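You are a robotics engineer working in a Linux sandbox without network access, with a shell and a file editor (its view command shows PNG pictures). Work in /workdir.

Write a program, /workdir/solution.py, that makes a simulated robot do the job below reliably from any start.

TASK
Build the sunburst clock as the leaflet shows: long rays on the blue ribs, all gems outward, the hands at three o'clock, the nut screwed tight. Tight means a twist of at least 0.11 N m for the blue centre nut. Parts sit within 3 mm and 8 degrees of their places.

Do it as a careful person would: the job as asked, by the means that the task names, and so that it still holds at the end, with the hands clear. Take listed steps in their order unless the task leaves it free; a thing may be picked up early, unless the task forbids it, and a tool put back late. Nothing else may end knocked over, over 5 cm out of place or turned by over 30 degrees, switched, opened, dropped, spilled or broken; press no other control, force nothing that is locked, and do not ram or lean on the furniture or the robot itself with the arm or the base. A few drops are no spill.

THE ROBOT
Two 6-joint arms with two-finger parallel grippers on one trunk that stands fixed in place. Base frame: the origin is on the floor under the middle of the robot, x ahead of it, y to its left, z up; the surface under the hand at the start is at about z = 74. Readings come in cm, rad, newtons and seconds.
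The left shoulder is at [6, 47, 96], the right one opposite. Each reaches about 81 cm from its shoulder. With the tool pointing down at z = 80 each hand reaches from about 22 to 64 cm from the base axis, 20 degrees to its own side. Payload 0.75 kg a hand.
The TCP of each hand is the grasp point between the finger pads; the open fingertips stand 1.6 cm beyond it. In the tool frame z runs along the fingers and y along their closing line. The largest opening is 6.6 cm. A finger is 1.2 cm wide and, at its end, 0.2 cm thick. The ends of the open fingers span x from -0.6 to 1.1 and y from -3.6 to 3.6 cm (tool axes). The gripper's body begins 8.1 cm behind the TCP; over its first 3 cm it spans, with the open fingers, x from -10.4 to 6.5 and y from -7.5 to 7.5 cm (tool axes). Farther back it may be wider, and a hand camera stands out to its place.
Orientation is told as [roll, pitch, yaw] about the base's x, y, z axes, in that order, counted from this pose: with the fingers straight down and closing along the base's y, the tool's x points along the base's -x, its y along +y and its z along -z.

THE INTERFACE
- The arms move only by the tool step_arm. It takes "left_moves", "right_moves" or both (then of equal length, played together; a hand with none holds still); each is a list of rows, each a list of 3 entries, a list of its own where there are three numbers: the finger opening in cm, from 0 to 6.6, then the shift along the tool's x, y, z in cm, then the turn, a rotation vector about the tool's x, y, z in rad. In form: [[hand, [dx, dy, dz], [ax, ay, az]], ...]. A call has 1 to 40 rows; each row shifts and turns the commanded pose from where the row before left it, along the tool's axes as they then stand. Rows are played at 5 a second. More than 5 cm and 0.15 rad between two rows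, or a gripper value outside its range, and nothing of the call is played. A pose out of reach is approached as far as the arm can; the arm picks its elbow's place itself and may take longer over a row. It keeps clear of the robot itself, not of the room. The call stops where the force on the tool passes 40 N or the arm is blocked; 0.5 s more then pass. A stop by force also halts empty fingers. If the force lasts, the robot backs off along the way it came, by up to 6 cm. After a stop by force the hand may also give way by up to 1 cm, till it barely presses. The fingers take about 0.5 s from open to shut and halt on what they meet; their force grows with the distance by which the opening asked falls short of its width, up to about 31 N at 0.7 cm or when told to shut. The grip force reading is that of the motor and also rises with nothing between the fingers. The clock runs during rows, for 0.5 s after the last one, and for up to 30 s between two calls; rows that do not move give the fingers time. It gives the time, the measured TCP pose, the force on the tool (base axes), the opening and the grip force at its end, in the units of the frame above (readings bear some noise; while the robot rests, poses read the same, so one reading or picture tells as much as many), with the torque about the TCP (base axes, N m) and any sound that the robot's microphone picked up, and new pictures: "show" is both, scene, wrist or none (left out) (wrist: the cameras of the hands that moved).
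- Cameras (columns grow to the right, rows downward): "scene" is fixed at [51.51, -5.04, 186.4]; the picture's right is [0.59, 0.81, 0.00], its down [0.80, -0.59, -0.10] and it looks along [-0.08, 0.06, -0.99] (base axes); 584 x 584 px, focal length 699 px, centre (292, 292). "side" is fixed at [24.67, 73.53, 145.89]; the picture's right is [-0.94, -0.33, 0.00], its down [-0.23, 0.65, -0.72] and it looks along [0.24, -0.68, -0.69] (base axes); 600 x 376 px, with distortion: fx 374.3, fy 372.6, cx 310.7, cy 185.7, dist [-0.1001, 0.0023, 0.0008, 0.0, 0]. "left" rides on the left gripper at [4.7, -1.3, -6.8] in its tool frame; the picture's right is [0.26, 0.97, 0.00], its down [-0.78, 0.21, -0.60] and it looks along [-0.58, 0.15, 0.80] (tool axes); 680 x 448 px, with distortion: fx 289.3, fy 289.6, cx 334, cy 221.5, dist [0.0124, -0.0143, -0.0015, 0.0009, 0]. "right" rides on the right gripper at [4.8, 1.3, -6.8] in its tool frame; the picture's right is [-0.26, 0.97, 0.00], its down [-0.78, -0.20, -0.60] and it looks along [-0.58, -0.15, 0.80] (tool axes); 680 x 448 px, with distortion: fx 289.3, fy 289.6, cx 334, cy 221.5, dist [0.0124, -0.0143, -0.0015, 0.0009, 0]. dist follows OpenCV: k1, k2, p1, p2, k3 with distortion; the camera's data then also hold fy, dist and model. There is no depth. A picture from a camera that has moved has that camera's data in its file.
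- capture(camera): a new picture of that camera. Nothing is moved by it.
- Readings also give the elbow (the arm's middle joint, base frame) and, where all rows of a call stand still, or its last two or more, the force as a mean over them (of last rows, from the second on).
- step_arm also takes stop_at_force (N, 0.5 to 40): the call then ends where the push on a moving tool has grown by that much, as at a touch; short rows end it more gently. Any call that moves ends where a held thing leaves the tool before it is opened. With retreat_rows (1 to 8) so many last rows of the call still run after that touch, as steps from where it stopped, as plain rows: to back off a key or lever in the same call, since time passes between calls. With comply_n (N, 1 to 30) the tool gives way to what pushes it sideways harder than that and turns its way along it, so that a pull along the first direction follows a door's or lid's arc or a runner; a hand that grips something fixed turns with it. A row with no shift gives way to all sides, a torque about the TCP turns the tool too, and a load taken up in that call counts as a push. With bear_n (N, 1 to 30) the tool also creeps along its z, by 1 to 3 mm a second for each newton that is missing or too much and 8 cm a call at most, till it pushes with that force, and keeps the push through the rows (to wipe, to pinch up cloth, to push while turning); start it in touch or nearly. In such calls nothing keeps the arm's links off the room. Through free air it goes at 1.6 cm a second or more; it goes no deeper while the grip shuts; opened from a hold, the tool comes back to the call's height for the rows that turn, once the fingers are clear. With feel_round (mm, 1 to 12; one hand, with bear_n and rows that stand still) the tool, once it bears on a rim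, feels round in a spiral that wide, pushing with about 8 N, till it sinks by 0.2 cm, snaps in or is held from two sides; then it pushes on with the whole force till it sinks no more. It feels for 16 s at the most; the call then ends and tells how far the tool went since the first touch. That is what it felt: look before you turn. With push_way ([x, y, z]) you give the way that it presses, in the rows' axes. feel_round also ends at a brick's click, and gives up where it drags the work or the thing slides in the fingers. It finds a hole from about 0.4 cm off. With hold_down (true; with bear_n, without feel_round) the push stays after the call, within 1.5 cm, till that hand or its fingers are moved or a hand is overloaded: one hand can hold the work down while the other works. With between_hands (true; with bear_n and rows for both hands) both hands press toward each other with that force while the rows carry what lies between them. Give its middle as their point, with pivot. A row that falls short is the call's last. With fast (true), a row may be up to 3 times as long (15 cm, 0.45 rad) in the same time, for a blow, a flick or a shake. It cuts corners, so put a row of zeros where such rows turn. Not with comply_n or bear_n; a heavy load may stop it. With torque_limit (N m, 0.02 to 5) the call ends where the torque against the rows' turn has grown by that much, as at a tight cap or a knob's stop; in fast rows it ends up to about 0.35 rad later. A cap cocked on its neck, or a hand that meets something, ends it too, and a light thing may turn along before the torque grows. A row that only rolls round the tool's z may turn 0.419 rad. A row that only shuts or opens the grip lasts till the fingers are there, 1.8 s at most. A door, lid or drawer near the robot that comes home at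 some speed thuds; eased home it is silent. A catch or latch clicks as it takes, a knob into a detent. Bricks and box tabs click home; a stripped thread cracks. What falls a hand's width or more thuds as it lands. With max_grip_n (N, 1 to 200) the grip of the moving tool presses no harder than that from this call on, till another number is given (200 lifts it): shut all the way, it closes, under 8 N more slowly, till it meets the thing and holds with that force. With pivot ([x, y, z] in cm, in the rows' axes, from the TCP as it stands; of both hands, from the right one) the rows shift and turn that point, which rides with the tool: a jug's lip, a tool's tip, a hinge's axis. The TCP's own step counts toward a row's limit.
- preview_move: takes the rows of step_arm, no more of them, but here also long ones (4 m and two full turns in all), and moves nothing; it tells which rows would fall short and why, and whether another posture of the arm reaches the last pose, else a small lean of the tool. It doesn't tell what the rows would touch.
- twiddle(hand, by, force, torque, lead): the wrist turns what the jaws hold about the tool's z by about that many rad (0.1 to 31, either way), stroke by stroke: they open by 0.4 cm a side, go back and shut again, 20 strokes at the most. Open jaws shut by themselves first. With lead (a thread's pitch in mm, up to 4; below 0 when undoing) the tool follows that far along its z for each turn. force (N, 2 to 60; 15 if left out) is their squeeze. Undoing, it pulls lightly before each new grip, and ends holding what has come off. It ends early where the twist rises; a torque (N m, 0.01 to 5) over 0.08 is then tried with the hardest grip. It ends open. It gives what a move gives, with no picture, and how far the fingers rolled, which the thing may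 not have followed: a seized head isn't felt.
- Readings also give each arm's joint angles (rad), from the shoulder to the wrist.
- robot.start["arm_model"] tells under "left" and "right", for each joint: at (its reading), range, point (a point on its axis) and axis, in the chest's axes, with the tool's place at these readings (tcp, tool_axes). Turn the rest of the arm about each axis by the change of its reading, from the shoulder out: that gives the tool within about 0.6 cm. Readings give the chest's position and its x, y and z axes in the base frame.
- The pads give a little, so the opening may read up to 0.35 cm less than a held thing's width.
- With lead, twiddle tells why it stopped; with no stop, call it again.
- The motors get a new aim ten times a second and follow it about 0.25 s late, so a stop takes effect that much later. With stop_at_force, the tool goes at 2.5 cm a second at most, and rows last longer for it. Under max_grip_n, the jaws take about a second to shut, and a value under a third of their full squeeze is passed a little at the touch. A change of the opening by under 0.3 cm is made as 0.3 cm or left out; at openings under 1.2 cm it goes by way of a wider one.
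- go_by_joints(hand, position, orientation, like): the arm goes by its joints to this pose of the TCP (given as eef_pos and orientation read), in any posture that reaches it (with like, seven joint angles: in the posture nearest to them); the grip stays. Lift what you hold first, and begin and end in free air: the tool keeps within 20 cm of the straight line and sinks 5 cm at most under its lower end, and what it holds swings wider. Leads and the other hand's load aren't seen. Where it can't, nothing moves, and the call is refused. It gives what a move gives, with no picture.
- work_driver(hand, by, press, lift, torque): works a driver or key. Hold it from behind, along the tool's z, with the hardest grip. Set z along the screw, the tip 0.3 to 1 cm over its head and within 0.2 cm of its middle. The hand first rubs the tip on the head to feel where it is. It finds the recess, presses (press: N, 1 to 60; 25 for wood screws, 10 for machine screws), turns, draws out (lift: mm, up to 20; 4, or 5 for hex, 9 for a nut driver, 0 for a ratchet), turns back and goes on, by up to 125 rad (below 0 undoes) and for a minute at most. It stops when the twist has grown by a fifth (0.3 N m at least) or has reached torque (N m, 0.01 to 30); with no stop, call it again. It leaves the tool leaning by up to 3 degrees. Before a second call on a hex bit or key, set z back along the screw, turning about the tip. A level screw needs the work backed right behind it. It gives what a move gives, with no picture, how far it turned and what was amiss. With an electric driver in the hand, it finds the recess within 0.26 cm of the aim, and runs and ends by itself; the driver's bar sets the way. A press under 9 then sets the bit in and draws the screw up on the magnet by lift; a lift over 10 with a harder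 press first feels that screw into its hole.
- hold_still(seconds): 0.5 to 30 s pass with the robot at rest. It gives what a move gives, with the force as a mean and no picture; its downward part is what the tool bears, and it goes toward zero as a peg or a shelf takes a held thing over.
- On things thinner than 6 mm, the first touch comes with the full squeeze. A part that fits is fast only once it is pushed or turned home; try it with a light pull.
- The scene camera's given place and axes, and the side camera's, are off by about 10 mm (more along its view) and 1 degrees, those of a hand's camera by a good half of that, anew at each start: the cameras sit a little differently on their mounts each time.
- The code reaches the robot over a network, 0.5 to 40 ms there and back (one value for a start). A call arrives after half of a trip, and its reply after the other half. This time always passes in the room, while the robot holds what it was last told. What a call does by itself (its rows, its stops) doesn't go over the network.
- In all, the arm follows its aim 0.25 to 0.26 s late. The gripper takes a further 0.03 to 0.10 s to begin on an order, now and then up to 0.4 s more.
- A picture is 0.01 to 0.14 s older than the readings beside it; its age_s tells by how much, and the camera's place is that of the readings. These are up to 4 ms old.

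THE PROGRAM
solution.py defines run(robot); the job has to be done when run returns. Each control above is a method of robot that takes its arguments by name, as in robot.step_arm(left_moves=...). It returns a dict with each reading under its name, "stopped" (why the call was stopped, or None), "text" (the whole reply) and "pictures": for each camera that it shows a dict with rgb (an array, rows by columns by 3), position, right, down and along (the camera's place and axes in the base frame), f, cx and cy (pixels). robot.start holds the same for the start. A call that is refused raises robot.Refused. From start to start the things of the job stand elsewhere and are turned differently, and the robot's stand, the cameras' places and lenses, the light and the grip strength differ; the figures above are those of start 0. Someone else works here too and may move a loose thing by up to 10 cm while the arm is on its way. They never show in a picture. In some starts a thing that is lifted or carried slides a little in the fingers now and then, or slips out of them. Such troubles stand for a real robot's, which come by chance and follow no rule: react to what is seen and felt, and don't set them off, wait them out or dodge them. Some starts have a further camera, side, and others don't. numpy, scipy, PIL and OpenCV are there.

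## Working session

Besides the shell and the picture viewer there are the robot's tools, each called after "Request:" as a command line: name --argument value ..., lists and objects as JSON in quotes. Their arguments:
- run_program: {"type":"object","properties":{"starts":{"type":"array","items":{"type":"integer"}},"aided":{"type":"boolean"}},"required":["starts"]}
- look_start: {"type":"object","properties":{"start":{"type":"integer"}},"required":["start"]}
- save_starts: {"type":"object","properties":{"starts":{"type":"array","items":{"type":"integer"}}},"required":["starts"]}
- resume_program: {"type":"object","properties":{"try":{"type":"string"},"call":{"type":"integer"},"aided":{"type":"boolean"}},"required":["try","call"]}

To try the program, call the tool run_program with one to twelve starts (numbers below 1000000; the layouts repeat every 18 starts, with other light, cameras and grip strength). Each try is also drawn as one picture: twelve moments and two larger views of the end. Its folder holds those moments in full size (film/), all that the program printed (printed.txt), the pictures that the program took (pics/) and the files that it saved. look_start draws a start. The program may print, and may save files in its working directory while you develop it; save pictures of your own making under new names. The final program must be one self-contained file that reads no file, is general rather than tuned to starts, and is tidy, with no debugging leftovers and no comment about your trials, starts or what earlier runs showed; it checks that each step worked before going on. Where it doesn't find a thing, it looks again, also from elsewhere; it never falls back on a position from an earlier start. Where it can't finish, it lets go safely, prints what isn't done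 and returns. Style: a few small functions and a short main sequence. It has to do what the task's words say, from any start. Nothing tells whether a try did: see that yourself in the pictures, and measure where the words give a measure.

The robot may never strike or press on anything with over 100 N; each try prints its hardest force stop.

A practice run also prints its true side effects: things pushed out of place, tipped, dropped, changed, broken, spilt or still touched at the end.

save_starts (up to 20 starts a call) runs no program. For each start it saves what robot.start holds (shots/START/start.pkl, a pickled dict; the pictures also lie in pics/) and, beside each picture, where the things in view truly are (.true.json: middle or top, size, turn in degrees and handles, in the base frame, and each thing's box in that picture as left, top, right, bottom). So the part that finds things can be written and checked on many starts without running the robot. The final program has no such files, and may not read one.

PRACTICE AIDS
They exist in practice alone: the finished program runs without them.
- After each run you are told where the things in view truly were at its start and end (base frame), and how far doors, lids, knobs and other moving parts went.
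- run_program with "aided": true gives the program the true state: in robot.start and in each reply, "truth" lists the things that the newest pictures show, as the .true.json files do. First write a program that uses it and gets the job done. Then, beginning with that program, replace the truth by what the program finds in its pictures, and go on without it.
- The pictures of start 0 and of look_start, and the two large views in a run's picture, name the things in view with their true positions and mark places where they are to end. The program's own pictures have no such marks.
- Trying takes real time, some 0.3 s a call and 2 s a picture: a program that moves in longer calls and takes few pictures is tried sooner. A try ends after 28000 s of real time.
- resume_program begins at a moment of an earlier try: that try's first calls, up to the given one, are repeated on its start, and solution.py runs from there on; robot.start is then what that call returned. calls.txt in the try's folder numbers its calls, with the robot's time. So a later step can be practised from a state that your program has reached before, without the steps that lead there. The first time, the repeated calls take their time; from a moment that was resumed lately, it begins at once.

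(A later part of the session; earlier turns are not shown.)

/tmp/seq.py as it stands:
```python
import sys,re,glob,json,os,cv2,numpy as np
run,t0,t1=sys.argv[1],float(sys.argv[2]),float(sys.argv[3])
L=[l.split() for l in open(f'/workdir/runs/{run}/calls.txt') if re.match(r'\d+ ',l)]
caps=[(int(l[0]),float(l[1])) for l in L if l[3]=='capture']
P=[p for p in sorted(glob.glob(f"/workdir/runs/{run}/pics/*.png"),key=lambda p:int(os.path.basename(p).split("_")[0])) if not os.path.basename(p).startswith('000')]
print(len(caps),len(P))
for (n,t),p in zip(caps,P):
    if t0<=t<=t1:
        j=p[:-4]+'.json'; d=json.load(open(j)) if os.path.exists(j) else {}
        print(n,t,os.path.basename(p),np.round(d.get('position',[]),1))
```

```bash
cd /workdir; sed -n 640,1290p solution.py
```

```text
            if (abs(twist(inv(self.clock @ seat) @ part.pose)) < limits).all():
                part.pose = seat
                self.loose.remove(part)
                self.built.append(part)
                return True
        return False

    def reject(self, part, at):
        part.pose = at
        self.built.remove(part)
        self.loose.append(part)

    def on_clock(self, part):
        return apart(part.pose, self.clock) < 12 and part.pose[2, 3] > self.clock[2, 3] - 1

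    def dial_astray(self):
        return any(part.kind is DIAL and self.on_clock(part) for part in self.loose)

    def blank(self, view):
        """Takes the built rays out of a view while others are sought, lest they pass for loose ones."""
        for part in self.built * any(map(self.free_seats, RAYS)):
            view.hide([(corners(part.kind.shapes) * (1.05, 1.3, 1), None)], self.clock @ part.pose)
        return view

    def find_parts(self, views):
        """Takes the best matches that do not lie on one another as the loose parts."""
        matches, wanted, self.loose = [], self.missing(), []
        for view, look in product(map(self.blank, views), [k for k in (*ORDER, *FALLEN.values()) if k.upright in wanted]):
            kind = look.upright
            centre = apply(self.clock, np.array([[-3.5, 0, MAT - kind.bottom]]))[0]
            weight = (1.15 if kind is LONG else 1) * (1 if look is kind else 0.5)
            for score, at in search(view, look.shapes, centre, (18.5, 52)):
                doubts = sum(p.kind is kind and norm((p.pose - at)[:2, 3]) < 2.5 for p in self.mistaken)
                matches.append((score * weight * 0.75 ** doubts, Part(kind, at)))
        ground, taken = self.terrain(), []
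        for _, part in sorted(matches, key=lambda match: -match[0]):
            inner = apply(part.pose, corners(part.kind.shapes) * (0.7, 0.7, 1))
            if part.kind in wanted and np.mean(Terrain(self.clock, taken).under(inner) > self.clock[2, 3] + MAT) < 0.4:
                wanted.remove(part.kind)
                taken.append(corners(part.shapes))
                self.loose.append(Part(part.kind, levelled(part.pose, np.median(ground.under(inner)) - part.kind.bottom)))

    def recognise(self, part, views):
        """Looks for a part round its supposed place, on whatever it may lie there. Returns a fit and a kind."""
        kind, below = part.kind.upright, self.terrain(part).under(corners(part.shapes))
        floors = {round(z, 1) for z in (part.pose[2, 3] + part.kind.bottom, *np.quantile(below, (0.2, 0.8), method="nearest"))}

        def best_match(look):
            return max((search(views[0], look.shapes, (*part.pose[:2, 3], floor - look.bottom), (3, 3), 0.2)[0]
                        for floor in floors), key=lambda match: match[0])[1]

        def merit(found, look):
            if kind in RAYS:
                return found.score + 3 * max(gem_showing(views[0], look, found.pose), GEM_SEEN)
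            return found.score * found.support * (1.2 if look is kind else 1)

        if kind in RAYS:
            starts = [Part(ray, at) for ray in RAYS if self.free_seats(ray)
                      for look in (ray, FALLEN[ray]) for at in best_match(look) @ FLIPS]
        else:
            starts = [Part(kind, best_match(kind))]
        if kind is NUT:
            starts += [Part(FALLEN[NUT], at) for at in best_match(FALLEN[NUT]) @ FLIPS]
        return max(((self.measure(start, views), start.kind) for start in starts), key=lambda pair: merit(*pair))

    def measure(self, part, views):
        """A part's pose in some views; that it lies flat on the mat or the table is the likelier."""
        kind = part.kind
        rest = Terrain(self.clock, [apply(self.clock, BOARD)]).under(part.pose[:3, 3]) - kind.bottom
        flat = fit(views, kind.shapes, levelled(part.pose, rest), (0.3, 0.3, 0.1, 0.01, 0.01, 0.1), 6)
        free = fit(views, kind.shapes, part.pose, (0.5, 0.5, 0.6, 0.15, 0.25, 0.1), 12)
        return free if free.score > 1.08 * flat.score + 3 and free.pose[2, 3] > rest - 0.6 else flat

    def locate(self, part, views, anew=False, rigour=1.0):
        """Sets a part's pose from some views, and if it is sought anew its kind too. Tells whether they show it."""
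        found, kind = self.recognise(part, views) if anew else (self.measure(part, views), part.kind)
        if found.support < rigour * (0.4 if kind is kind.upright else 0.5) or found.last_support < rigour * 0.3:
            return False
        part.kind, part.pose = kind, found.pose
        self.loose = [p for p in self.loose if p is part or apart(p.pose, part.pose) > 1]
        return True

    def confirm(self, part, views, anew=False, rigour=1.0):
        if not self.locate(part, views, anew, rigour):
            raise self.doubt(part)

    def doubt(self, part):
        """Notes that a part is not what or where it seemed to be. Returns the mishap."""
        self.mistaken.append(Part(part.kind.upright, part.pose))
        return Mishap(f"the {part.kind.name} cannot be taken from where it seemed to be")

    def freer_side(self, part):
        """Where something lies close beside a ray, its freer side as a sign along its y; else 0."""
        sides = apply(part.pose, box([0], np.linspace(-2.2, 2.2, 12), [0.2]))
        blocked = self.terrain(part).under(sides) > sides[:, 2]
        return np.sign(blocked[:6].sum() - blocked[6:].sum()) * (part.kind.upright in RAYS and not self.on_clock(part))

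    def way_from_under(self, part):
        """The shift that gets a part out from under the clock's rim and rays; mostly none."""
        roof = Terrain(self.clock, [apply(self.clock, points) for points, _ in self.shapes], margin=0.5)
        outward = (part.pose - self.clock)[:3, 3] * (1, 1, 0)
        shifts = np.outer(np.arange(0, 7, 0.5), outward / (norm(outward) + 1e-9))
        clear = roof.under(corners(part.shapes) + shifts[:, None]).max(1) < self.clock[2, 3] - 1
        return shifts[clear.argmax() * (part.pose[2, 3] < self.clock[2, 3] - 0.5)]

    def follow_clock(self, view):
        """The clock body stands loose, so it is measured again before each part goes on."""
        found = fit([view], self.shapes, self.clock, (0.2, 0.2, 0.1, 0.003, 0.003, 0.015), 8)
        if found.support > 0.5:
            self.clock = levelled(found.pose, self.clock[2, 3])

    def measure_built(self, parts, views):
        """Fits built parts in some views, each of which is first put right by the clock that it shows."""
        for view in views:
            found = fit([view], self.shapes, self.clock, (0.3, 0.3, 0.2, 0.01, 0.01, 0.02), 10)
            view.place = self.clock @ inv(found.pose) @ view.place
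        for part in parts:
            later = [p for p in self.built[self.built.index(part) + 1:] if p.kind not in RAYS]
            cover = [(apply(inv(part.pose), points), None) for p in later for points, _ in p.shapes]
            yield fit(views, part.kind.shapes + cover, self.clock @ part.pose, (0.3, 0.2, 0.25, 0.05, 0.08, 0.12), 10)

    def free_spots(self, part):
        """Some poses on the mat where a part can be put down, most of them between the arms, and their costs."""
        kind, tipped = part.kind, turn(*part.kind.righting)
        points = apply(tipped, corners(kind.shapes))
        low, high = points.min(0) - (0.3, 1.4, 0), points.max(0) + (0.3, 1.4, 0)
        room = box(np.linspace(low[0], high[0], 14), np.linspace(low[1], high[1], 9), [low[2] + 0.3])
        spots = pose(np.array([[x, y, MAT - low[2], 0, 0, heading] for x, y, heading in
                               product(np.arange(-13, 9, 1.5), np.arange(-39, 40, 2), ANY_WAY[::2])]))
        spots = self.clock @ spots[(abs(apply(spots, points)[..., :2]) < BOARD.max(0)[:2] - 1.5).all((1, 2))]
        spots = spots[self.terrain(part).depth(spots, room) < 0]
        spots = spots[np.argsort(random.random(len(spots)) * (abs(spots[:, 1, 3]) + 5))[:300]]
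        cramped = self.terrain(part, margin=1.5).depth(spots, room) > 0
        return spots @ tipped, 3 * cramped + 0.03 * apart(spots, self.clock)


# ---------------------------------------------------------------- choosing grips

TILTS = np.radians([0, 6, -6, 12, -12, 19, -19, 26, -26, 33, -33])
PAD = pose(0.33, 0, 1.25)   # the middle of the fingertips' faces, in the tool frame
HOVER = 1.8                 # height over a part, or over its seat's entry, for the last look
RELAY_COST = 5              # of putting a part down for another grip or the other hand
IMPOSSIBLE = 40


@cache
def grips(kind):
    """Tool poses in a part's frame, with the fingertips just above its floor, and a cost for each."""
    poses, costs = [], []
    for heading, offset, tilt in product(kind.headings, kind.offsets, TILTS):
        height = kind.floor + 0.2 + 0.35 * np.cos(tilt) + 0.5 * abs(np.sin(tilt))
        poses.append(pose(offset, 0, height, 0, 0, heading) @ turn(y=tilt) @ DOWN @ inv(PAD) @ pose(0.25 * (kind is NUT)))
        costs.append(0.3 * abs(offset + 1.5) + 20 * abs(tilt) * (kind is NUT))
    return np.array(poses), np.array(costs)


def rolled(kind, at):
    return at @ np.array([turn(x=roll) for roll in kind.rolls])


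def hold_costs(arms, kind, tools, lift, terrain):
    """What it costs each arm to hold a kind of part at some tool poses, given in an array of any shape."""
    flat = tools.reshape(-1, 4, 4)
    clash = 15 * np.maximum(terrain.depth(flat, gripper_points(kind.width + 1.3)), 0)
    return np.array([arm.strain(flat, lift) + clash for arm in arms]).reshape(len(arms), *tools.shape[:-2])


def grip_costs(arms, kind, at, lift, terrain):
    """What it costs to hold a part at a pose: by arm, grip and roll."""
    poses, own = grips(kind)
    tools = rolled(kind, at) @ poses[:, None]
    lopsided = 15 * abs(tools[..., 2, 1])
    return hold_costs(arms, kind, tools, lift, terrain) + own[:, None] / 2 + lopsided + 5 * np.abs(kind.rolls)


def pick_costs(arms, bench, part):
    return grip_costs(arms, part.kind, part.pose, HOVER, bench.terrain(part))


def seat_costs(arms, bench, kind, seat, part=None):
    places = bench.clock @ seat @ spins((-0.6, 0.6) if kind is NUT else [0])
    return np.max([grip_costs(arms, kind, at, kind.entry + HOVER, bench.terrain(part)) for at in places], 0)


def choose(arms, bench, parts, active):
    """The next of some like parts and its seat, paired so that few parts have to change hands."""
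    kind = parts[0].kind.upright
    seats = bench.free_seats(kind)
    for part in parts:
        if part.kind is not kind or bench.on_clock(part):
            return part, min(seats, key=lambda seat: apart(bench.clock @ seat, part.pose))
    picks = np.array([pick_costs(arms, bench, part).min(-1) for part in parts])[:, None]
    puts = np.array([seat_costs(arms, bench, kind, seat).min(-1) for seat in seats])[None]
    costs = np.minimum((picks + puts).min(-1), picks.min(-1) + puts.min((-2, -1))[..., None] + RELAY_COST)
    swap = [100 * (arm is not active) for arm in arms]
    i, j = min(zip(*linear_sum_assignment(costs.min(-1))),
               key=lambda pair: costs[pair].min() + swap[costs[pair].argmin()])
    return parts[i], seats[j]


@dataclass
class Route:
    arm: Arm
    tool: np.ndarray   # its pose at the part, in the part's frame
    grip: np.ndarray   # the same once the fingers have shut
    spot: np.ndarray   # where the part is put down on the way, or None
    cost: float


def route(arms, bench, part, seat):
    """The cheapest way to move a part to its seat, or to a spot from which it can go there."""
    kind, (poses, own), spot = part.kind, grips(part.kind), None
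    pick, put = pick_costs(arms, bench, part), seat_costs(arms, bench, kind.upright, seat, part).min(-1)
    costs = pick.min(-1) + put if kind is kind.upright else np.inf
    if np.min(costs) > pick.min() + put.min() + RELAY_COST:
        (spots, extra), terrain = bench.free_spots(part), bench.terrain(part)
        there = np.stack([hold_costs(arms, kind, at @ poses, HOVER, terrain) for at in spots], 1) + own / 2
        first, second = pick.min(-1)[:, None] + there, (put[:, None] + there if kind is kind.upright else 0 * there)
        totals = first.min((0, 2)) + second.min((0, 2)) + extra
        if totals.min() + RELAY_COST / 2 < np.min(costs):
            costs, spot = first[:, totals.argmin()], spots[totals.argmin()]
    side, grip = np.unravel_index(costs.argmin(), costs.shape)
    roll = turn(x=kind.rolls[pick[side, grip].argmin()])
    return Route(arms[side], roll @ poses[grip], poses[grip], spot, costs.min())


def stroke(arm, axis, grip):
    """The longest run of turns, clockwise about an upright axis, that an arm can make with a grip."""
    turns = spins(np.radians(np.arange(360, -360, -15)))
    runs = np.split(turns, np.flatnonzero(arm.strain(axis @ turns @ grip, 1) > 8))
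    return max((run[1:20] for run in runs), key=len)


# ---------------------------------------------------------------- handling

SEATED = 0.3   # a part that stays less than this above its seat is home
THREAD = 0.5   # how far the nut goes down on its thread
SNUG, TIGHT = 0.17, 0.3   # N m as the wrist reads it, which is up to 0.05 more than the nut gets
ASKEW = 0.07   # a hand that is turned by more than this is worth straightening
EASING = spins(0.05 * np.arange(7))   # steps too small to break the nut loose


def lower(arm, tool, entry):
    """Works a held part down to a tool pose, circling where it catches. Returns the way left."""
    lag = pose(np.mean([arm.glide(raised(tool, entry + above)) for above in (1.0, 0.4)], 0))
    height, aim, stalls = entry + 0.4, entry + 0.3, 0
    while height > SEATED * min(0.5 + stalls / 4, 1) and stalls < 4:
        radius, goal = 0.15 + 0.07 * stalls, max(height - 0.8, -0.4)
        angles = random.uniform(0, 2 * np.pi) + np.linspace(0, 2 * np.pi, 7)
        circle = [pose(radius * np.cos(a), radius * np.sin(a), h) for a, h in zip(angles, np.linspace(aim, goal, 7))]
        arm.move(*(np.array([*circle, pose(0, 0, goal)]) @ tool @ lag))
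        off = (arm.tool - tool)[:3, 3]
        before, height = height, max(off[2], norm(off[:2]))
        stalled = height > before - 0.2
        aim, stalls = (height + 0.1, stalls + 1) if stalled else (goal, 0)
    return height


def feel_down(arm, tool):
    """Goes down in small steps toward a tool pose. Tells whether the fingers have room to get there."""
    for _ in range(25):
        arm.move(raised(arm.aimed, -0.1))
        height = (arm.tool - tool)[2, 3]
        if height < 0.2 or arm.push > 12:
            break
    return height < 0.27


def draw_out(arm, ray, tool, side):
    """Pinches as much of a ray as the fingers can get at, or bears on its top, and draws it to one side."""
    shift = pose(*1.4 * side * ray.pose[:2, 1])
    arm.grip(0)
    if arm.width < 0.5:
        feel_down(arm, tool)
    arm.move(shift @ arm.aimed, step=0.3)
    arm.grip(arm.width + 1.0)
    arm.move(raised(arm.aimed, 4), step=2.5)
    ray.pose = shift @ ray.pose


def take_part(arm, part, tool, side):
< truncated lines 282-358 >
...se(-8, y + 2, 17) @ turn(y=-0.45) @ DOWN))
        self.bench.find_parts(views)
        self.pending = None

    def inspect(self, parts):
        """Measures built parts from three sides. Returns their fits."""
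        arm = self.active or self.arms[0]
        views = [self.look_from(arm, tool) for tool in clock_views(arm, self.bench.clock)[::3]]
        return list(self.bench.measure_built(parts, views))

    def recheck(self, parts):
        """Counts built parts as loose again unless they prove to be home. Tells whether all do."""
        bench = self.bench
        faulty = [(part, found.pose) for part, found in zip(parts, self.inspect(parts))
                  if found.support < 0.35 or (abs(twist(inv(bench.clock @ part.pose) @ found.pose)) > PLAY).any()]
        for part, at in faulty:
            bench.reject(part, at)
            self.pending = None
        return not faulty

    def use(self, arm):
        """Only one arm is over the table at a time."""
        if self.active not in (None, arm):
            self.travel(self.active, self.active.home)
            self.active.settle()
        self.active = arm

    def travel(self, arm, tool, margin=2.0, drop=0.0, opening=None):
        """Goes up, across and down to a tool pose, no higher than it takes to clear everything."""
        self.use(arm)
        points = np.vstack([gripper_points(max(arm.opening, opening or 0)), *([corners(self.held.shapes)] if self.held else [])])
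        level = max(arm.aimed[2, 3], tool[2, 3] + drop)
        ends = np.array([raised(m, level - m[2, 3]) for m in (arm.aimed, tool)])
        path = arm.forward(arm.line(*arm.inverse(ends), 0.7))
        up, over = raised(ends, max(self.bench.terrain(margin=1.5).depth(path, points).max() + margin, 0))
        stops = [up] * 2 * (apart(up, arm.aimed) > 0.3).item() + [over] * 2 * (apart(over, tool) > 0.3).item()
        arm.move(*stops, tool, opening=opening, wait=2)
        if apart(arm.tool, arm.aimed) > 2:
            arm.rebase()

    def look_from(self, arm, tool):
        """The view from a tool pose, or from the nearest one at which the arm stands steady."""
        self.travel(arm, arm.forward(arm.inverse(tool, STEADY)), margin=2.5, opening=OPEN)
        return arm.look()

    def look_aslant(self, part):
        """The view of a part from the handier of its two sides, and the number of that side."""
        tools = levelled(part.pose, part.pose[2, 3]) @ FLIPS @ turn(z=np.pi / 2) @ turn(y=-0.25) @ DOWN @ pose(4.5, 0, -14)
        costs = np.array([arm.strain(tools, 0) for arm in self.arms])
        i, side = np.unravel_index(costs.argmin(), costs.shape)
        return self.look_from(self.arms[i], tools[side]), side

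    def find(self, part, seat):
        """Looks at a part from above till it is well in the picture, and from the side in case of doubt."""
        bench = self.bench
        for _ in range(3):
            way, supposed = route(self.arms, bench, part, seat), replace(part)
            above = part.pose @ way.tool
            above[:3, 3] = part.pose[:3, 3] - above[:3, :3] @ (-2.3, -3 * np.sign(way.arm.mount[1, 3]), 9.5)
            views = [bench.blank(self.look_from(way.arm, above))]
            if not bench.locate(part, views, anew=True):
                views = [bench.blank(self.look_aslant(part)[0])]
                bench.confirm(part, views, anew=True)
            if part.kind.upright is not supposed.kind.upright:
                bench.doubt(supposed)
            elif apart(part.pose, supposed.pose) < 1.8:
                break
        if part.kind in RAYS and gem_showing(views[0], part.kind, part.pose) < GEM_SEEN:
            self.find_top(part, views[0])
        elif part.pose[2, 2] < 0.99 or part.kind is FALLEN[NUT]:
            views.append(self.look_aslant(part)[0])
            bench.confirm(part, views, anew=part.kind.upright is NUT)
        return views

    def find_top(self, part, first_view):
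        """Looks at a fallen ray from one side to learn which way its top faces: a gem shows at one end only."""
        ray, part.kind = part.kind, FALLEN[part.kind]
        view, side = self.look_aslant(part)
        self.bench.confirm(part, [first_view, view])
        plain, gem = sorted(gem_showing(view, ray, at) for at in part.pose @ FLIPS[side] @ turn(x=np.pi / 2) @ FLIPS)
        part.pose = part.pose @ FLIPS[side if gem - plain / 2 > GEM_SEEN else 1 - side]

    def pick(self, part, seat):
        """Looks at a part twice and grips it. Returns its route, or None if it is not to be carried now."""
        bench, wanted = self.bench, part.kind.upright
        views = self.find(part, seat)
        if part.kind.upright is not wanted or (
                bench.accept(part, slack=2.5) and (part.kind is NUT or self.recheck([part]))):
            return None
        way = route(self.arms, bench, part, seat)
        if way.cost > IMPOSSIBLE:
            raise bench.doubt(part)
        arm = way.arm
        self.travel(arm, raised(part.pose @ way.tool, HOVER), drop=2.5, opening=part.kind.width + 1.4)
        bench.confirm(part, [*views, arm.look()], rigour=1 if part.kind is wanted else 0.7)   # fallen shapes are rough
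        if not take_part(arm, part, part.pose @ way.tool, bench.freer_side(part)):
            self.pending = part, seat
            return None
        bench.loose.remove(part)
        self.held = Part(part.kind, inv(way.grip))
        self.held.pose[[0, 2], 3] = (inv(arm.tool) @ part.pose)[[0, 2], 3]
        self.check_grip()
        if (shift := bench.way_from_under(part)).any():
            arm.move(raised(arm.aimed, 0.4), pose(*shift[:2], 0.4) @ arm.aimed, step=1.0)
        return way

    def check_grip(self):
        if abs(self.active.width - self.held.kind.width) > 0.4:
            raise Mishap(f"the {self.held.kind.name} is not in the hand")

    def look_at_held(self):
        """Measures the held part, which may have slid, and the clock. Returns the part's pose in the hand."""
        self.check_grip()
        view, pad = self.active.look(), self.active.tool @ PAD
        shapes = [(points, colour or PALE) for points, colour in placed(self.held.shapes, inv(PAD))]   # sides show too
        still = fit([view], shapes, pad, (0.25, 0.06, 0.15, 0.015, 0.05, 0.03), 8)
        slid = fit([view], shapes, pad, (0.8, 0.06, 0.5, 0.015, 0.2, 0.03), 40)
        found = slid if slid.score > 1.15 * still.score + 10 else still
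        if max(still.support, slid.support) < 0.3 or apart(found.pose, pad) > 0.8:
            raise Mishap(f"the {self.held.kind.name} has slid too far in the hand")
        self.bench.follow_clock(view.hide(shapes, found.pose))
        return inv(self.active.tool) @ found.pose @ inv(PAD) @ self.held.pose

    def seat(self, seat):
        """Lowers the held part onto its seat. Returns the height left, or None if it will not go on."""
        arm, kind, in_hand = self.active, self.held.kind, self.held.pose

        def tool():
            tools = rolled(kind, self.bench.clock @ seat) @ inv(in_hand)
            return tools[(arm.strain(tools, HOVER) + 20 * np.abs(kind.rolls)).argmin()]

        for attempt in range(3):
            self.travel(arm, raised(tool(), kind.entry + HOVER), margin=1.2, drop=2.0)
            in_hand = self.look_at_held()
            if attempt == 1 and kind in RAYS:   # shine on its end may mislead, so go by how it was gripped
                in_hand = self.held.pose
            if norm(arm.wrist(tool())) > REACH:
                break
            height = lower(arm, tool(), kind.entry)
            if height < max(kind.entry - 0.6, SEATED):
                return height
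        return None

    def put_down(self, spot=None):
        """Lays the held part on a spot of the mat, or else on the handiest free one."""
        arm, kind, grip = self.active, self.held.kind, inv(self.held.pose)
        if spot is None:
            spots, costs = self.bench.free_spots(self.held)
            costs += hold_costs([arm], kind, spots @ grip, HOVER, self.bench.terrain())[0]
            spot = spots[(costs + 0.05 * apart(spots, arm.tool)).argmin()]
        self.travel(arm, raised(spot @ grip, HOVER), drop=2.5)
        for height in (0.7, -0.1):
            arm.glide(raised(spot @ grip, height))
        part = self.let_go()
        part.kind, part.pose = kind.upright, levelled(spot, self.bench.clock[2, 3] + MAT - kind.upright.bottom)
        return part

    def let_go(self):
        """Opens the hand and draws it back. Returns the part, which now counts as loose."""
        arm, part = self.active, replace(self.held, pose=self.active.tool @ self.held.pose)
        self.held = None
        self.bench.loose.append(part)
        arm.grip(part.kind.width + 1.0)
        back = pose(*-1.5 * arm.tool[:2, 2] * (part.kind is not part.kind.upright)) @ arm.aimed
        arm.move(back, raised(back, 5), step=2.5, wait=2)
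        return part

    def fit_next(self, kind):
        """Brings one part of a kind to its seat, or a step nearer to it."""
        parts = [part for part in self.bench.loose if part.kind.upright is kind]
        if not parts:
            raise Mishap(f"no {kind.name} is to be seen")
        resumed = self.pending and self.pending[0] in parts
        part, seat = self.pending if resumed else choose(self.arms, self.bench, parts, self.active)
        self.pending = None
        way = self.pick(part, seat)
        if way is None:
            return
        direct = way.spot is None and not (kind is DIAL and self.bench.on_clock(part))   # the rays get a look first
        turns = stroke(way.arm, self.bench.clock @ seat, way.grip) if kind is NUT and direct else [np.eye(4)]
        height = self.seat(seat @ turns[0]) if direct else None
        if height is None:
            self.pending = self.put_down(way.spot), seat
            return
        home = self.bench.clock @ seat
        if kind is NUT:
            with suppress(Mishap):
                screw(way.arm, home, turns)
        part = self.let_go()
        found = fit([way.arm.look()], kind.shapes, home, (0.3, 0.3, 0.15, 0.03, 0.08, 0.08), 10)
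        part.pose = found.pose
        if height > SEATED or found.support < 0.4 or not self.bench.accept(part, slack=1.5):
            self.pending = part, seat

    @property
    def nut(self):
        return raised(self.bench.clock @ NUT.seats[0], -THREAD / 2)

    def turn_nut(self, arm, grip, turns, wait=1):
        """Looks at the nut, grips it for a stroke and lets go. Tells whether it came tight."""
        self.travel(arm, raised(self.nut @ turns[0] @ grip, HOVER + THREAD), margin=0.5, opening=NUT.width + 1.2)
        view = arm.look()
        self.bench.follow_clock(view)
        found = fit([view], NUT.shapes, self.nut, (0.15, 0.15, 0.4, 0.02, 0.02, 0.3), 10)
        if found.support < 0.3:
            self.bench.built.pop()
            raise Mishap("the nut has come off the post")
        arm.take(self.nut @ turns[0] @ grip)
        tight = abs(arm.width - NUT.width) < 0.4 and screw(arm, self.nut, turns, wait)
        arm.grip(NUT.width + 1.2)
        if tight and found.pose[2, 3] > self.nut[2, 3]:
            raise Mishap("the nut jams high on its thread")
        return tight

    def drag(self):
        """The angle by which the nut has taken the hands along, clockwise."""
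        hands = [part for part in self.bench.built if part.kind in HANDS]
        return max(-twist(inv(self.bench.clock @ part.pose) @ found.pose)[5]
                   for part, found in zip(hands, self.inspect(hands)))

    def tighten(self):
        """Screws the nut down till two strokes running find it tight. That takes the hands along in their
        play. Turned back gently, with pauses, the nut stays tight on them and brings them back."""
        arms = sorted(self.arms, key=lambda arm: arm is not self.active)
        arm, grip = max(product(arms, grips(NUT)[0][:7]), key=lambda choice: len(stroke(choice[0], self.nut, choice[1])))
        turns = stroke(arm, self.nut, grip)
        if any(all(self.turn_nut(arm, grip, turns) for _ in range(2)) for _ in range(200 // len(turns))):
            drag = self.drag()
            for _ in range(4):
                if drag > ASKEW:
                    self.turn_nut(arm, grip, turns[:4][-1] @ EASING[:2 + int(drag / 0.03)], wait=20)
                    drag = self.drag()
            self.tight = drag < 1.6 * ASKEW

    def free_hand(self):
        """Gets the active hand empty and clear, whatever it was doing."""
        arm = self.active
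        if self.held and abs(arm.width - self.held.kind.width) < 0.4:
            self.put_down()
        elif arm:
            self.held = None
            arm.grip(min(arm.width + 1, OPEN))
            arm.move(raised(arm.tool, 4), step=2.5)

    def next_step(self, doubtful):
        """The rays are rechecked when in doubt, and before and after the dial goes on. It comes off again for them."""
        bench, due = self.bench, self.bench.missing()[0]
        if bench.rays and not bench.dial_astray() and (due in (DIAL, HOUR) or (doubtful and due in RAYS)):
            if not self.recheck(bench.rays) and due is HOUR:
                bench.reject(bench.built[-1], bench.clock @ DIAL.seats[0])
                raise Mishap("a ray is missing under the dial")
        self.fit_next(DIAL if bench.dial_astray() else bench.missing()[0])

    def steps_left(self):
        return [f"fit the {kind.name}" for kind in self.bench.missing()] + ["tighten the nut"] * (not self.tight)

    def build(self):
        """Does one step after another, looking round anew after each mishap."""
        fewest, vain_rounds, upset = len(self.steps_left()), 0, False
        while self.steps_left():
            try:
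                if upset:
                    self.free_hand()
                    self.survey(closely=vain_rounds % 4 == 3)
                upset = False
                if self.bench.missing():
                    self.next_step(doubtful=vain_rounds % 4 == 3)
                else:
                    self.tighten()
            except (Mishap, ValueError):   # the latter where a fit or a choice has nothing to go on
                upset = True
            left = len(self.steps_left())
            vain_rounds, fewest = (vain_rounds + 1) * (left >= fewest), min(left, fewest)
            if vain_rounds > 24:
                raise Stuck("a step fails again and again")
        if not self.recheck(self.bench.rays):
            raise Stuck("a ray has come off under the finished hands")

    def withdraw(self):
        """Lets go of whatever is held and takes the hands clear."""
        for _ in range(3):
            with suppress(Mishap, ValueError):
                self.free_hand()
                return self.use(None)


def run(robot):
    job = Job(robot)
    try:
        job.start()
        job.build()
    except (Stuck, Mishap, robot.Refused) as reason:
        print(f"Stopped because {reason}. Not done:", ", ".join(job.steps_left()))
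    job.withdraw()
```

View /workdir/runs/042_start212/film.png

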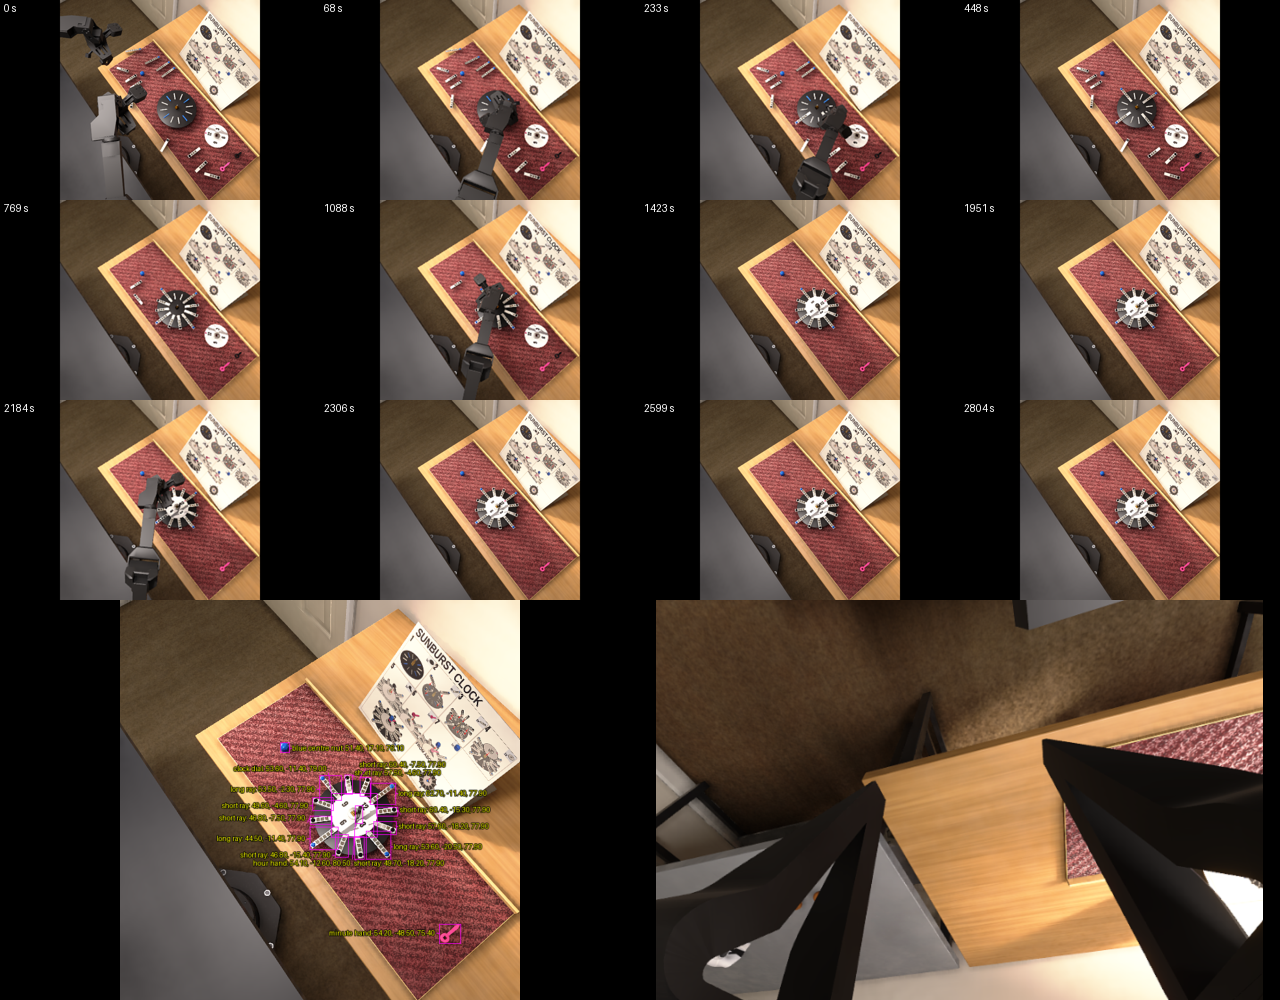

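View /workdir/runs/042_start213/film.png

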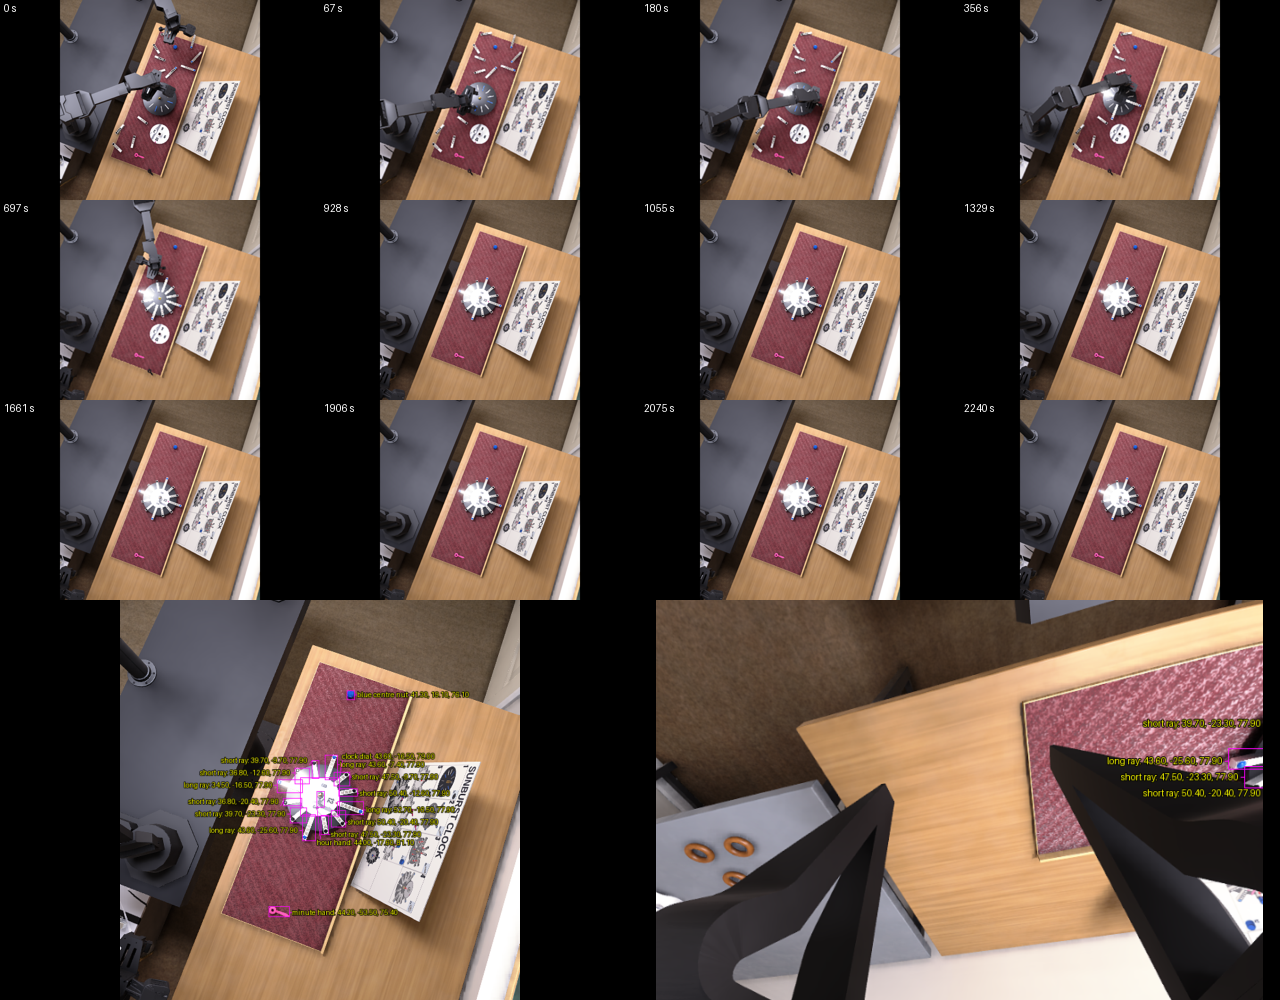

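```bash
cd /workdir; python3 /tmp/seq.py 042_start213 800 1100; python3 /tmp/seq.py 042_start212 1230 1520; sed -n 915,1000p solution.py; grep -n "HOUR\b" solution.py | head -20
```

```text
286 286
375 808.6 424_right.png [ 44.5 -20.4  92.2]
377 816.1 426_right.png [ 37.8 -13.5  99.6]
379 821.1 429_right.png [ 32.8 -23.4  95.9]
381 826.2 431_right.png [ 44.4 -23.5  99.2]
383 835.8 433_right.png [ 48.  -51.8  91.1]
385 838.8 435_right.png [ 47.7 -59.2  85.3]
390 847.0 440_right.png [ 40.7 -12.2  93.1]
402 872.6 453_right.png [ 40.7 -12.   92.7]
404 875.8 455_right.png [ 37.7 -13.5  99.7]
406 880.8 457_right.png [ 32.8 -23.3  96. ]
408 885.9 459_right.png [ 44.4 -23.6  99.2]
411 899.1 462_right.png [48.  -9.9 96.5]
413 904.7 464_right.png [ 35.4 -18.9  98. ]
415 907.5 466_right.png [ 29.8 -16.5 100.1]
417 912.1 468_right.png [ 45.5 -23.4  98.9]
419 918.9 471_right.png [ 43.1 -11.8  92.6]
424 928.0 476_scene.png [ 49.1 -32.9 187.6]
426 936.3 478_left.png [45.5 -5.4 98.6]
428 941.5 480_left.png [33.5 -0.  96.3]
430 946.5 482_left.png [ 36.6 -12.1  99.3]
434 962.6 486_right.png [ 45.1 -21.1  94.6]
436 971.0 488_right.png [ 57.6 -32.7  96.1]
441 981.2 494_scene.png [ 49.1 -32.9 187.6]
443 984.3 496_right.png [ 27.7 -55.2  98.3]
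445 986.7 498_right.png [ 27.7 -39.1  98. ]
447 988.6 500_right.png [ 27.8 -22.8  98. ]
451 1000.3 504_left.png [27.9 -5.9 98.8]
453 1002.3 506_left.png [28.6  7.4 98.9]
455 1004.0 508_left.png [28.6 23.1 99. ]
457 1014.1 510_left.png [45.7 -5.  99. ]
459 1019.1 512_left.png [33.6 -0.2 96.9]
461 1024.1 514_left.png [ 36.6 -12.2  99.1]
465 1041.6 519_right.png [56.9 -9.1 95.3]
467 1046.0 521_right.png [41.9 -1.2 95.9]
472 1054.7 526_scene.png [ 49.1 -32.9 187.6]
474 1063.0 528_left.png [45.6 -5.3 98.4]
476 1068.2 530_left.png [33.6 -0.1 96.5]
478 1073.1 532_left.png [ 36.7 -12.   99.4]
482 1091.8 536_right.png [ 62.4 -19.2  95.4]
484 1096.2 538_right.png [ 58.3 -30.4  96.4]
326 326
551 1233.6 606_right.png [48.7 -9.2 99.2]
553 1238.6 608_right.png [ 42.5 -18.1  96.1]
555 1243.8 610_right.png [ 54.4 -19.5  98.4]
557 1254.9 612_right.png [ 60.  -28.3  92. ]
559 1257.7 614_right.png [ 60.9 -31.2  86.7]
565 1270.8 620_right.png [ 56.4 -13.8  93.9]
576 1295.4 632_right.png [ 56.6 -13.8  92.2]
579 1305.0 635_right.png [48.8 -9.  99.2]
581 1310.0 637_right.png [ 42.7 -18.   96.1]
583 1315.2 639_right.png [ 54.5 -19.3  98.5]
585 1323.1 641_right.png [ 64.6 -57.8  90.8]
587 1325.7 643_right.png [ 65.1 -52.8  85.6]
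592 1334.3 648_right.png [ 48.8 -13.8  92.6]
604 1362.7 661_right.png [ 48.9 -14.1  92.2]
606 1368.6 663_right.png [48.8 -9.  99.3]
608 1373.6 665_right.png [ 42.7 -17.9  96.2]
610 1378.8 667_right.png [ 54.5 -19.4  98.6]
613 1391.4 670_right.png [ 59.4 -11.1  97.6]
615 1396.3 672_right.png [40.8 -6.3 98.1]
617 1400.2 674_right.png [ 48.8 -20.6  97.4]
619 1403.3 676_right.png [ 43.  -16.6 101. ]
621 1411.3 678_right.png [ 60.4 -11.9  94.4]
626 1422.8 684_scene.png [ 27.4 -33.1 178.1]
628 1431.0 686_left.png [52.4  1.3 98.1]
630 1436.2 688_left.png [39.8  4.1 95.9]
632 1441.2 690_left.png [44.6 -7.1 98.5]
637 1453.2 695_scene.png [ 27.4 -33.1 178.1]
639 1457.0 697_right.png [ 38.5 -50.   98.3]
641 1459.2 699_right.png [ 38.3 -34.2  98.1]
643 1461.0 701_right.png [ 38.3 -18.2  98.1]
647 1472.9 705_left.png [37.  -1.8 98.1]
649 1474.9 707_left.png [38.6 11.8 98.2]
651 1476.7 709_left.png [38.4 27.8 98.5]
653 1489.5 711_left.png [52.4  1.1 98.6]
655 1494.7 713_left.png [39.8  4.1 95.8]
657 1499.7 715_left.png [44.6 -7.2 98.5]
661 1517.1 719_right.png [ 61.4 -16.   95.4]
    arm.grip(arm.width + 1.0)
    arm.move(raised(arm.aimed, 4), step=2.5)
    ray.pose = shift @ ray.pose


def take_part(arm, part, tool, side):
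    """Grips a part. If it has no room on one side, it may only get drawn to the other. Tells whether it is gripped."""
    if not side:
        arm.take(tool)
        return True
    tool = pose(*0.2 * side * part.pose[:2, 1]) @ tool
    for height in (1.7, 1.3):
        arm.glide(raised(tool, height))
    if feel_down(arm, tool):
        arm.grip(0)
        return True
    draw_out(arm, part, tool, side)
    return False


def screw(arm, axis, turns, wait=1):
    """Makes a stroke with the gripped nut, step by step and pushing lightly. Tells whether it came tight."""
    push, grip = pose(*(arm.aimed - arm.tool)[:3, 3]), inv(axis @ turns[0]) @ arm.tool
    snug_steps = 0
    for tool in raised(push, -0.3) @ axis @ turns[1:] @ grip:
        arm.move(tool, wait=wait)
        snug_steps += arm.torque > SNUG
        if arm.torque > TIGHT or snug_steps == 3:
            return True
    return False


class Job:
    def __init__(self, robot):
        self.robot, self.arms = robot, [Arm(robot, "left"), Arm(robot, "right")]
        self.bench, self.scene_shift = Bench(pose(46, 0, 74 - TABLE)), np.eye(4)
        self.active = None    # the arm that is over the table
        self.held = None      # the part in its hand, posed in the tool frame
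        self.pending = None   # a part that was put down on the way, and its seat
        self.tight = False

    def scene(self):
        self.use(None)
        picture = self.robot.capture(camera="scene")["pictures"]["scene"]
        return View(picture, self.scene_shift @ camera_place(picture))

    def find_clock(self, view):
        """Seeks the clock body in a view and calibrates both arms on it. Returns where the view has it."""
        guess = search(view, CLOCK, self.bench.clock[:3, 3], (25, 35), turns=np.radians(np.arange(-45, 45, 3)))[0][1]
        if fit([view], CLOCK, guess, (1, 1, 3, 0.08, 0.08, 0.08), 15).support < 0.5:
            raise Mishap("the clock body is not in the picture")
        self.bench.clock, shots = guess, {arm: [] for arm in self.arms}
        for arm in self.arms:
            for tool in clock_views(arm, guess):
                self.travel(arm, tool, margin=3)
                shots[arm].append((arm.joints, arm.picture()))
        self.bench.clock = calibrate(self.arms, guess, shots)
        return fit([view], CLOCK, guess, (0.5, 0.5, 2, 0.005, 0.005, 0.05), 4).pose

    def start(self):
        """Finds the clock body and the parts with the scene camera, failing that with the hands' cameras."""
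        for arm in self.arms:
            arm.move(raised(arm.aimed, 5), arm.home)
            arm.settle()
        with suppress(Mishap):
            view = self.scene()
            seen = self.find_clock(view)
            self.scene_shift = self.bench.clock @ inv(seen)
            view.place = self.scene_shift @ view.place
            return self.bench.find_parts([view])
        for arm in self.arms:
            with suppress(Mishap):
                self.find_clock(self.look_from(arm, self.bench.clock @ pose(-6, 0, 24) @ turn(y=-0.1) @ DOWN))
                seen = fit([self.scene()], CLOCK, self.bench.clock, (3, 3, 2, 0.005, 0.005, 0.05), 25).pose
                self.scene_shift = self.bench.clock @ inv(seen)
                return self.survey(closely=True)
        raise Stuck("the clock body is not to be seen")

    def survey(self, closely=False):
        """Finds the loose parts anew with the scene camera, and if asked with the hands' cameras too."""
        views = [self.scene()]
        for y in (-42, -26, -10, 6, 22, 38) * closely:
            views.append(self.look_from(self.arms[y < 0], self.bench.clock @ pose(-8, y + 2, 17) @ turn(y=-0.45) @ DOWN))
        self.bench.find_parts(views)
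        self.pending = None

180:HOUR = Kind("hour hand", hand_shapes(3.6, 1.1, GLOSSY_BLACK), 2.2, 0, ALONG_POINTER,
185:RAYS, HANDS, ORDER = (LONG, SHORT), (HOUR, MINUTE), (LONG, SHORT, DIAL, HOUR, MINUTE, NUT)
1244:        if bench.rays and not bench.dial_astray() and (due in (DIAL, HOUR) or (doubtful and due in RAYS)):
1245:            if not self.recheck(bench.rays) and due is HOUR:
```

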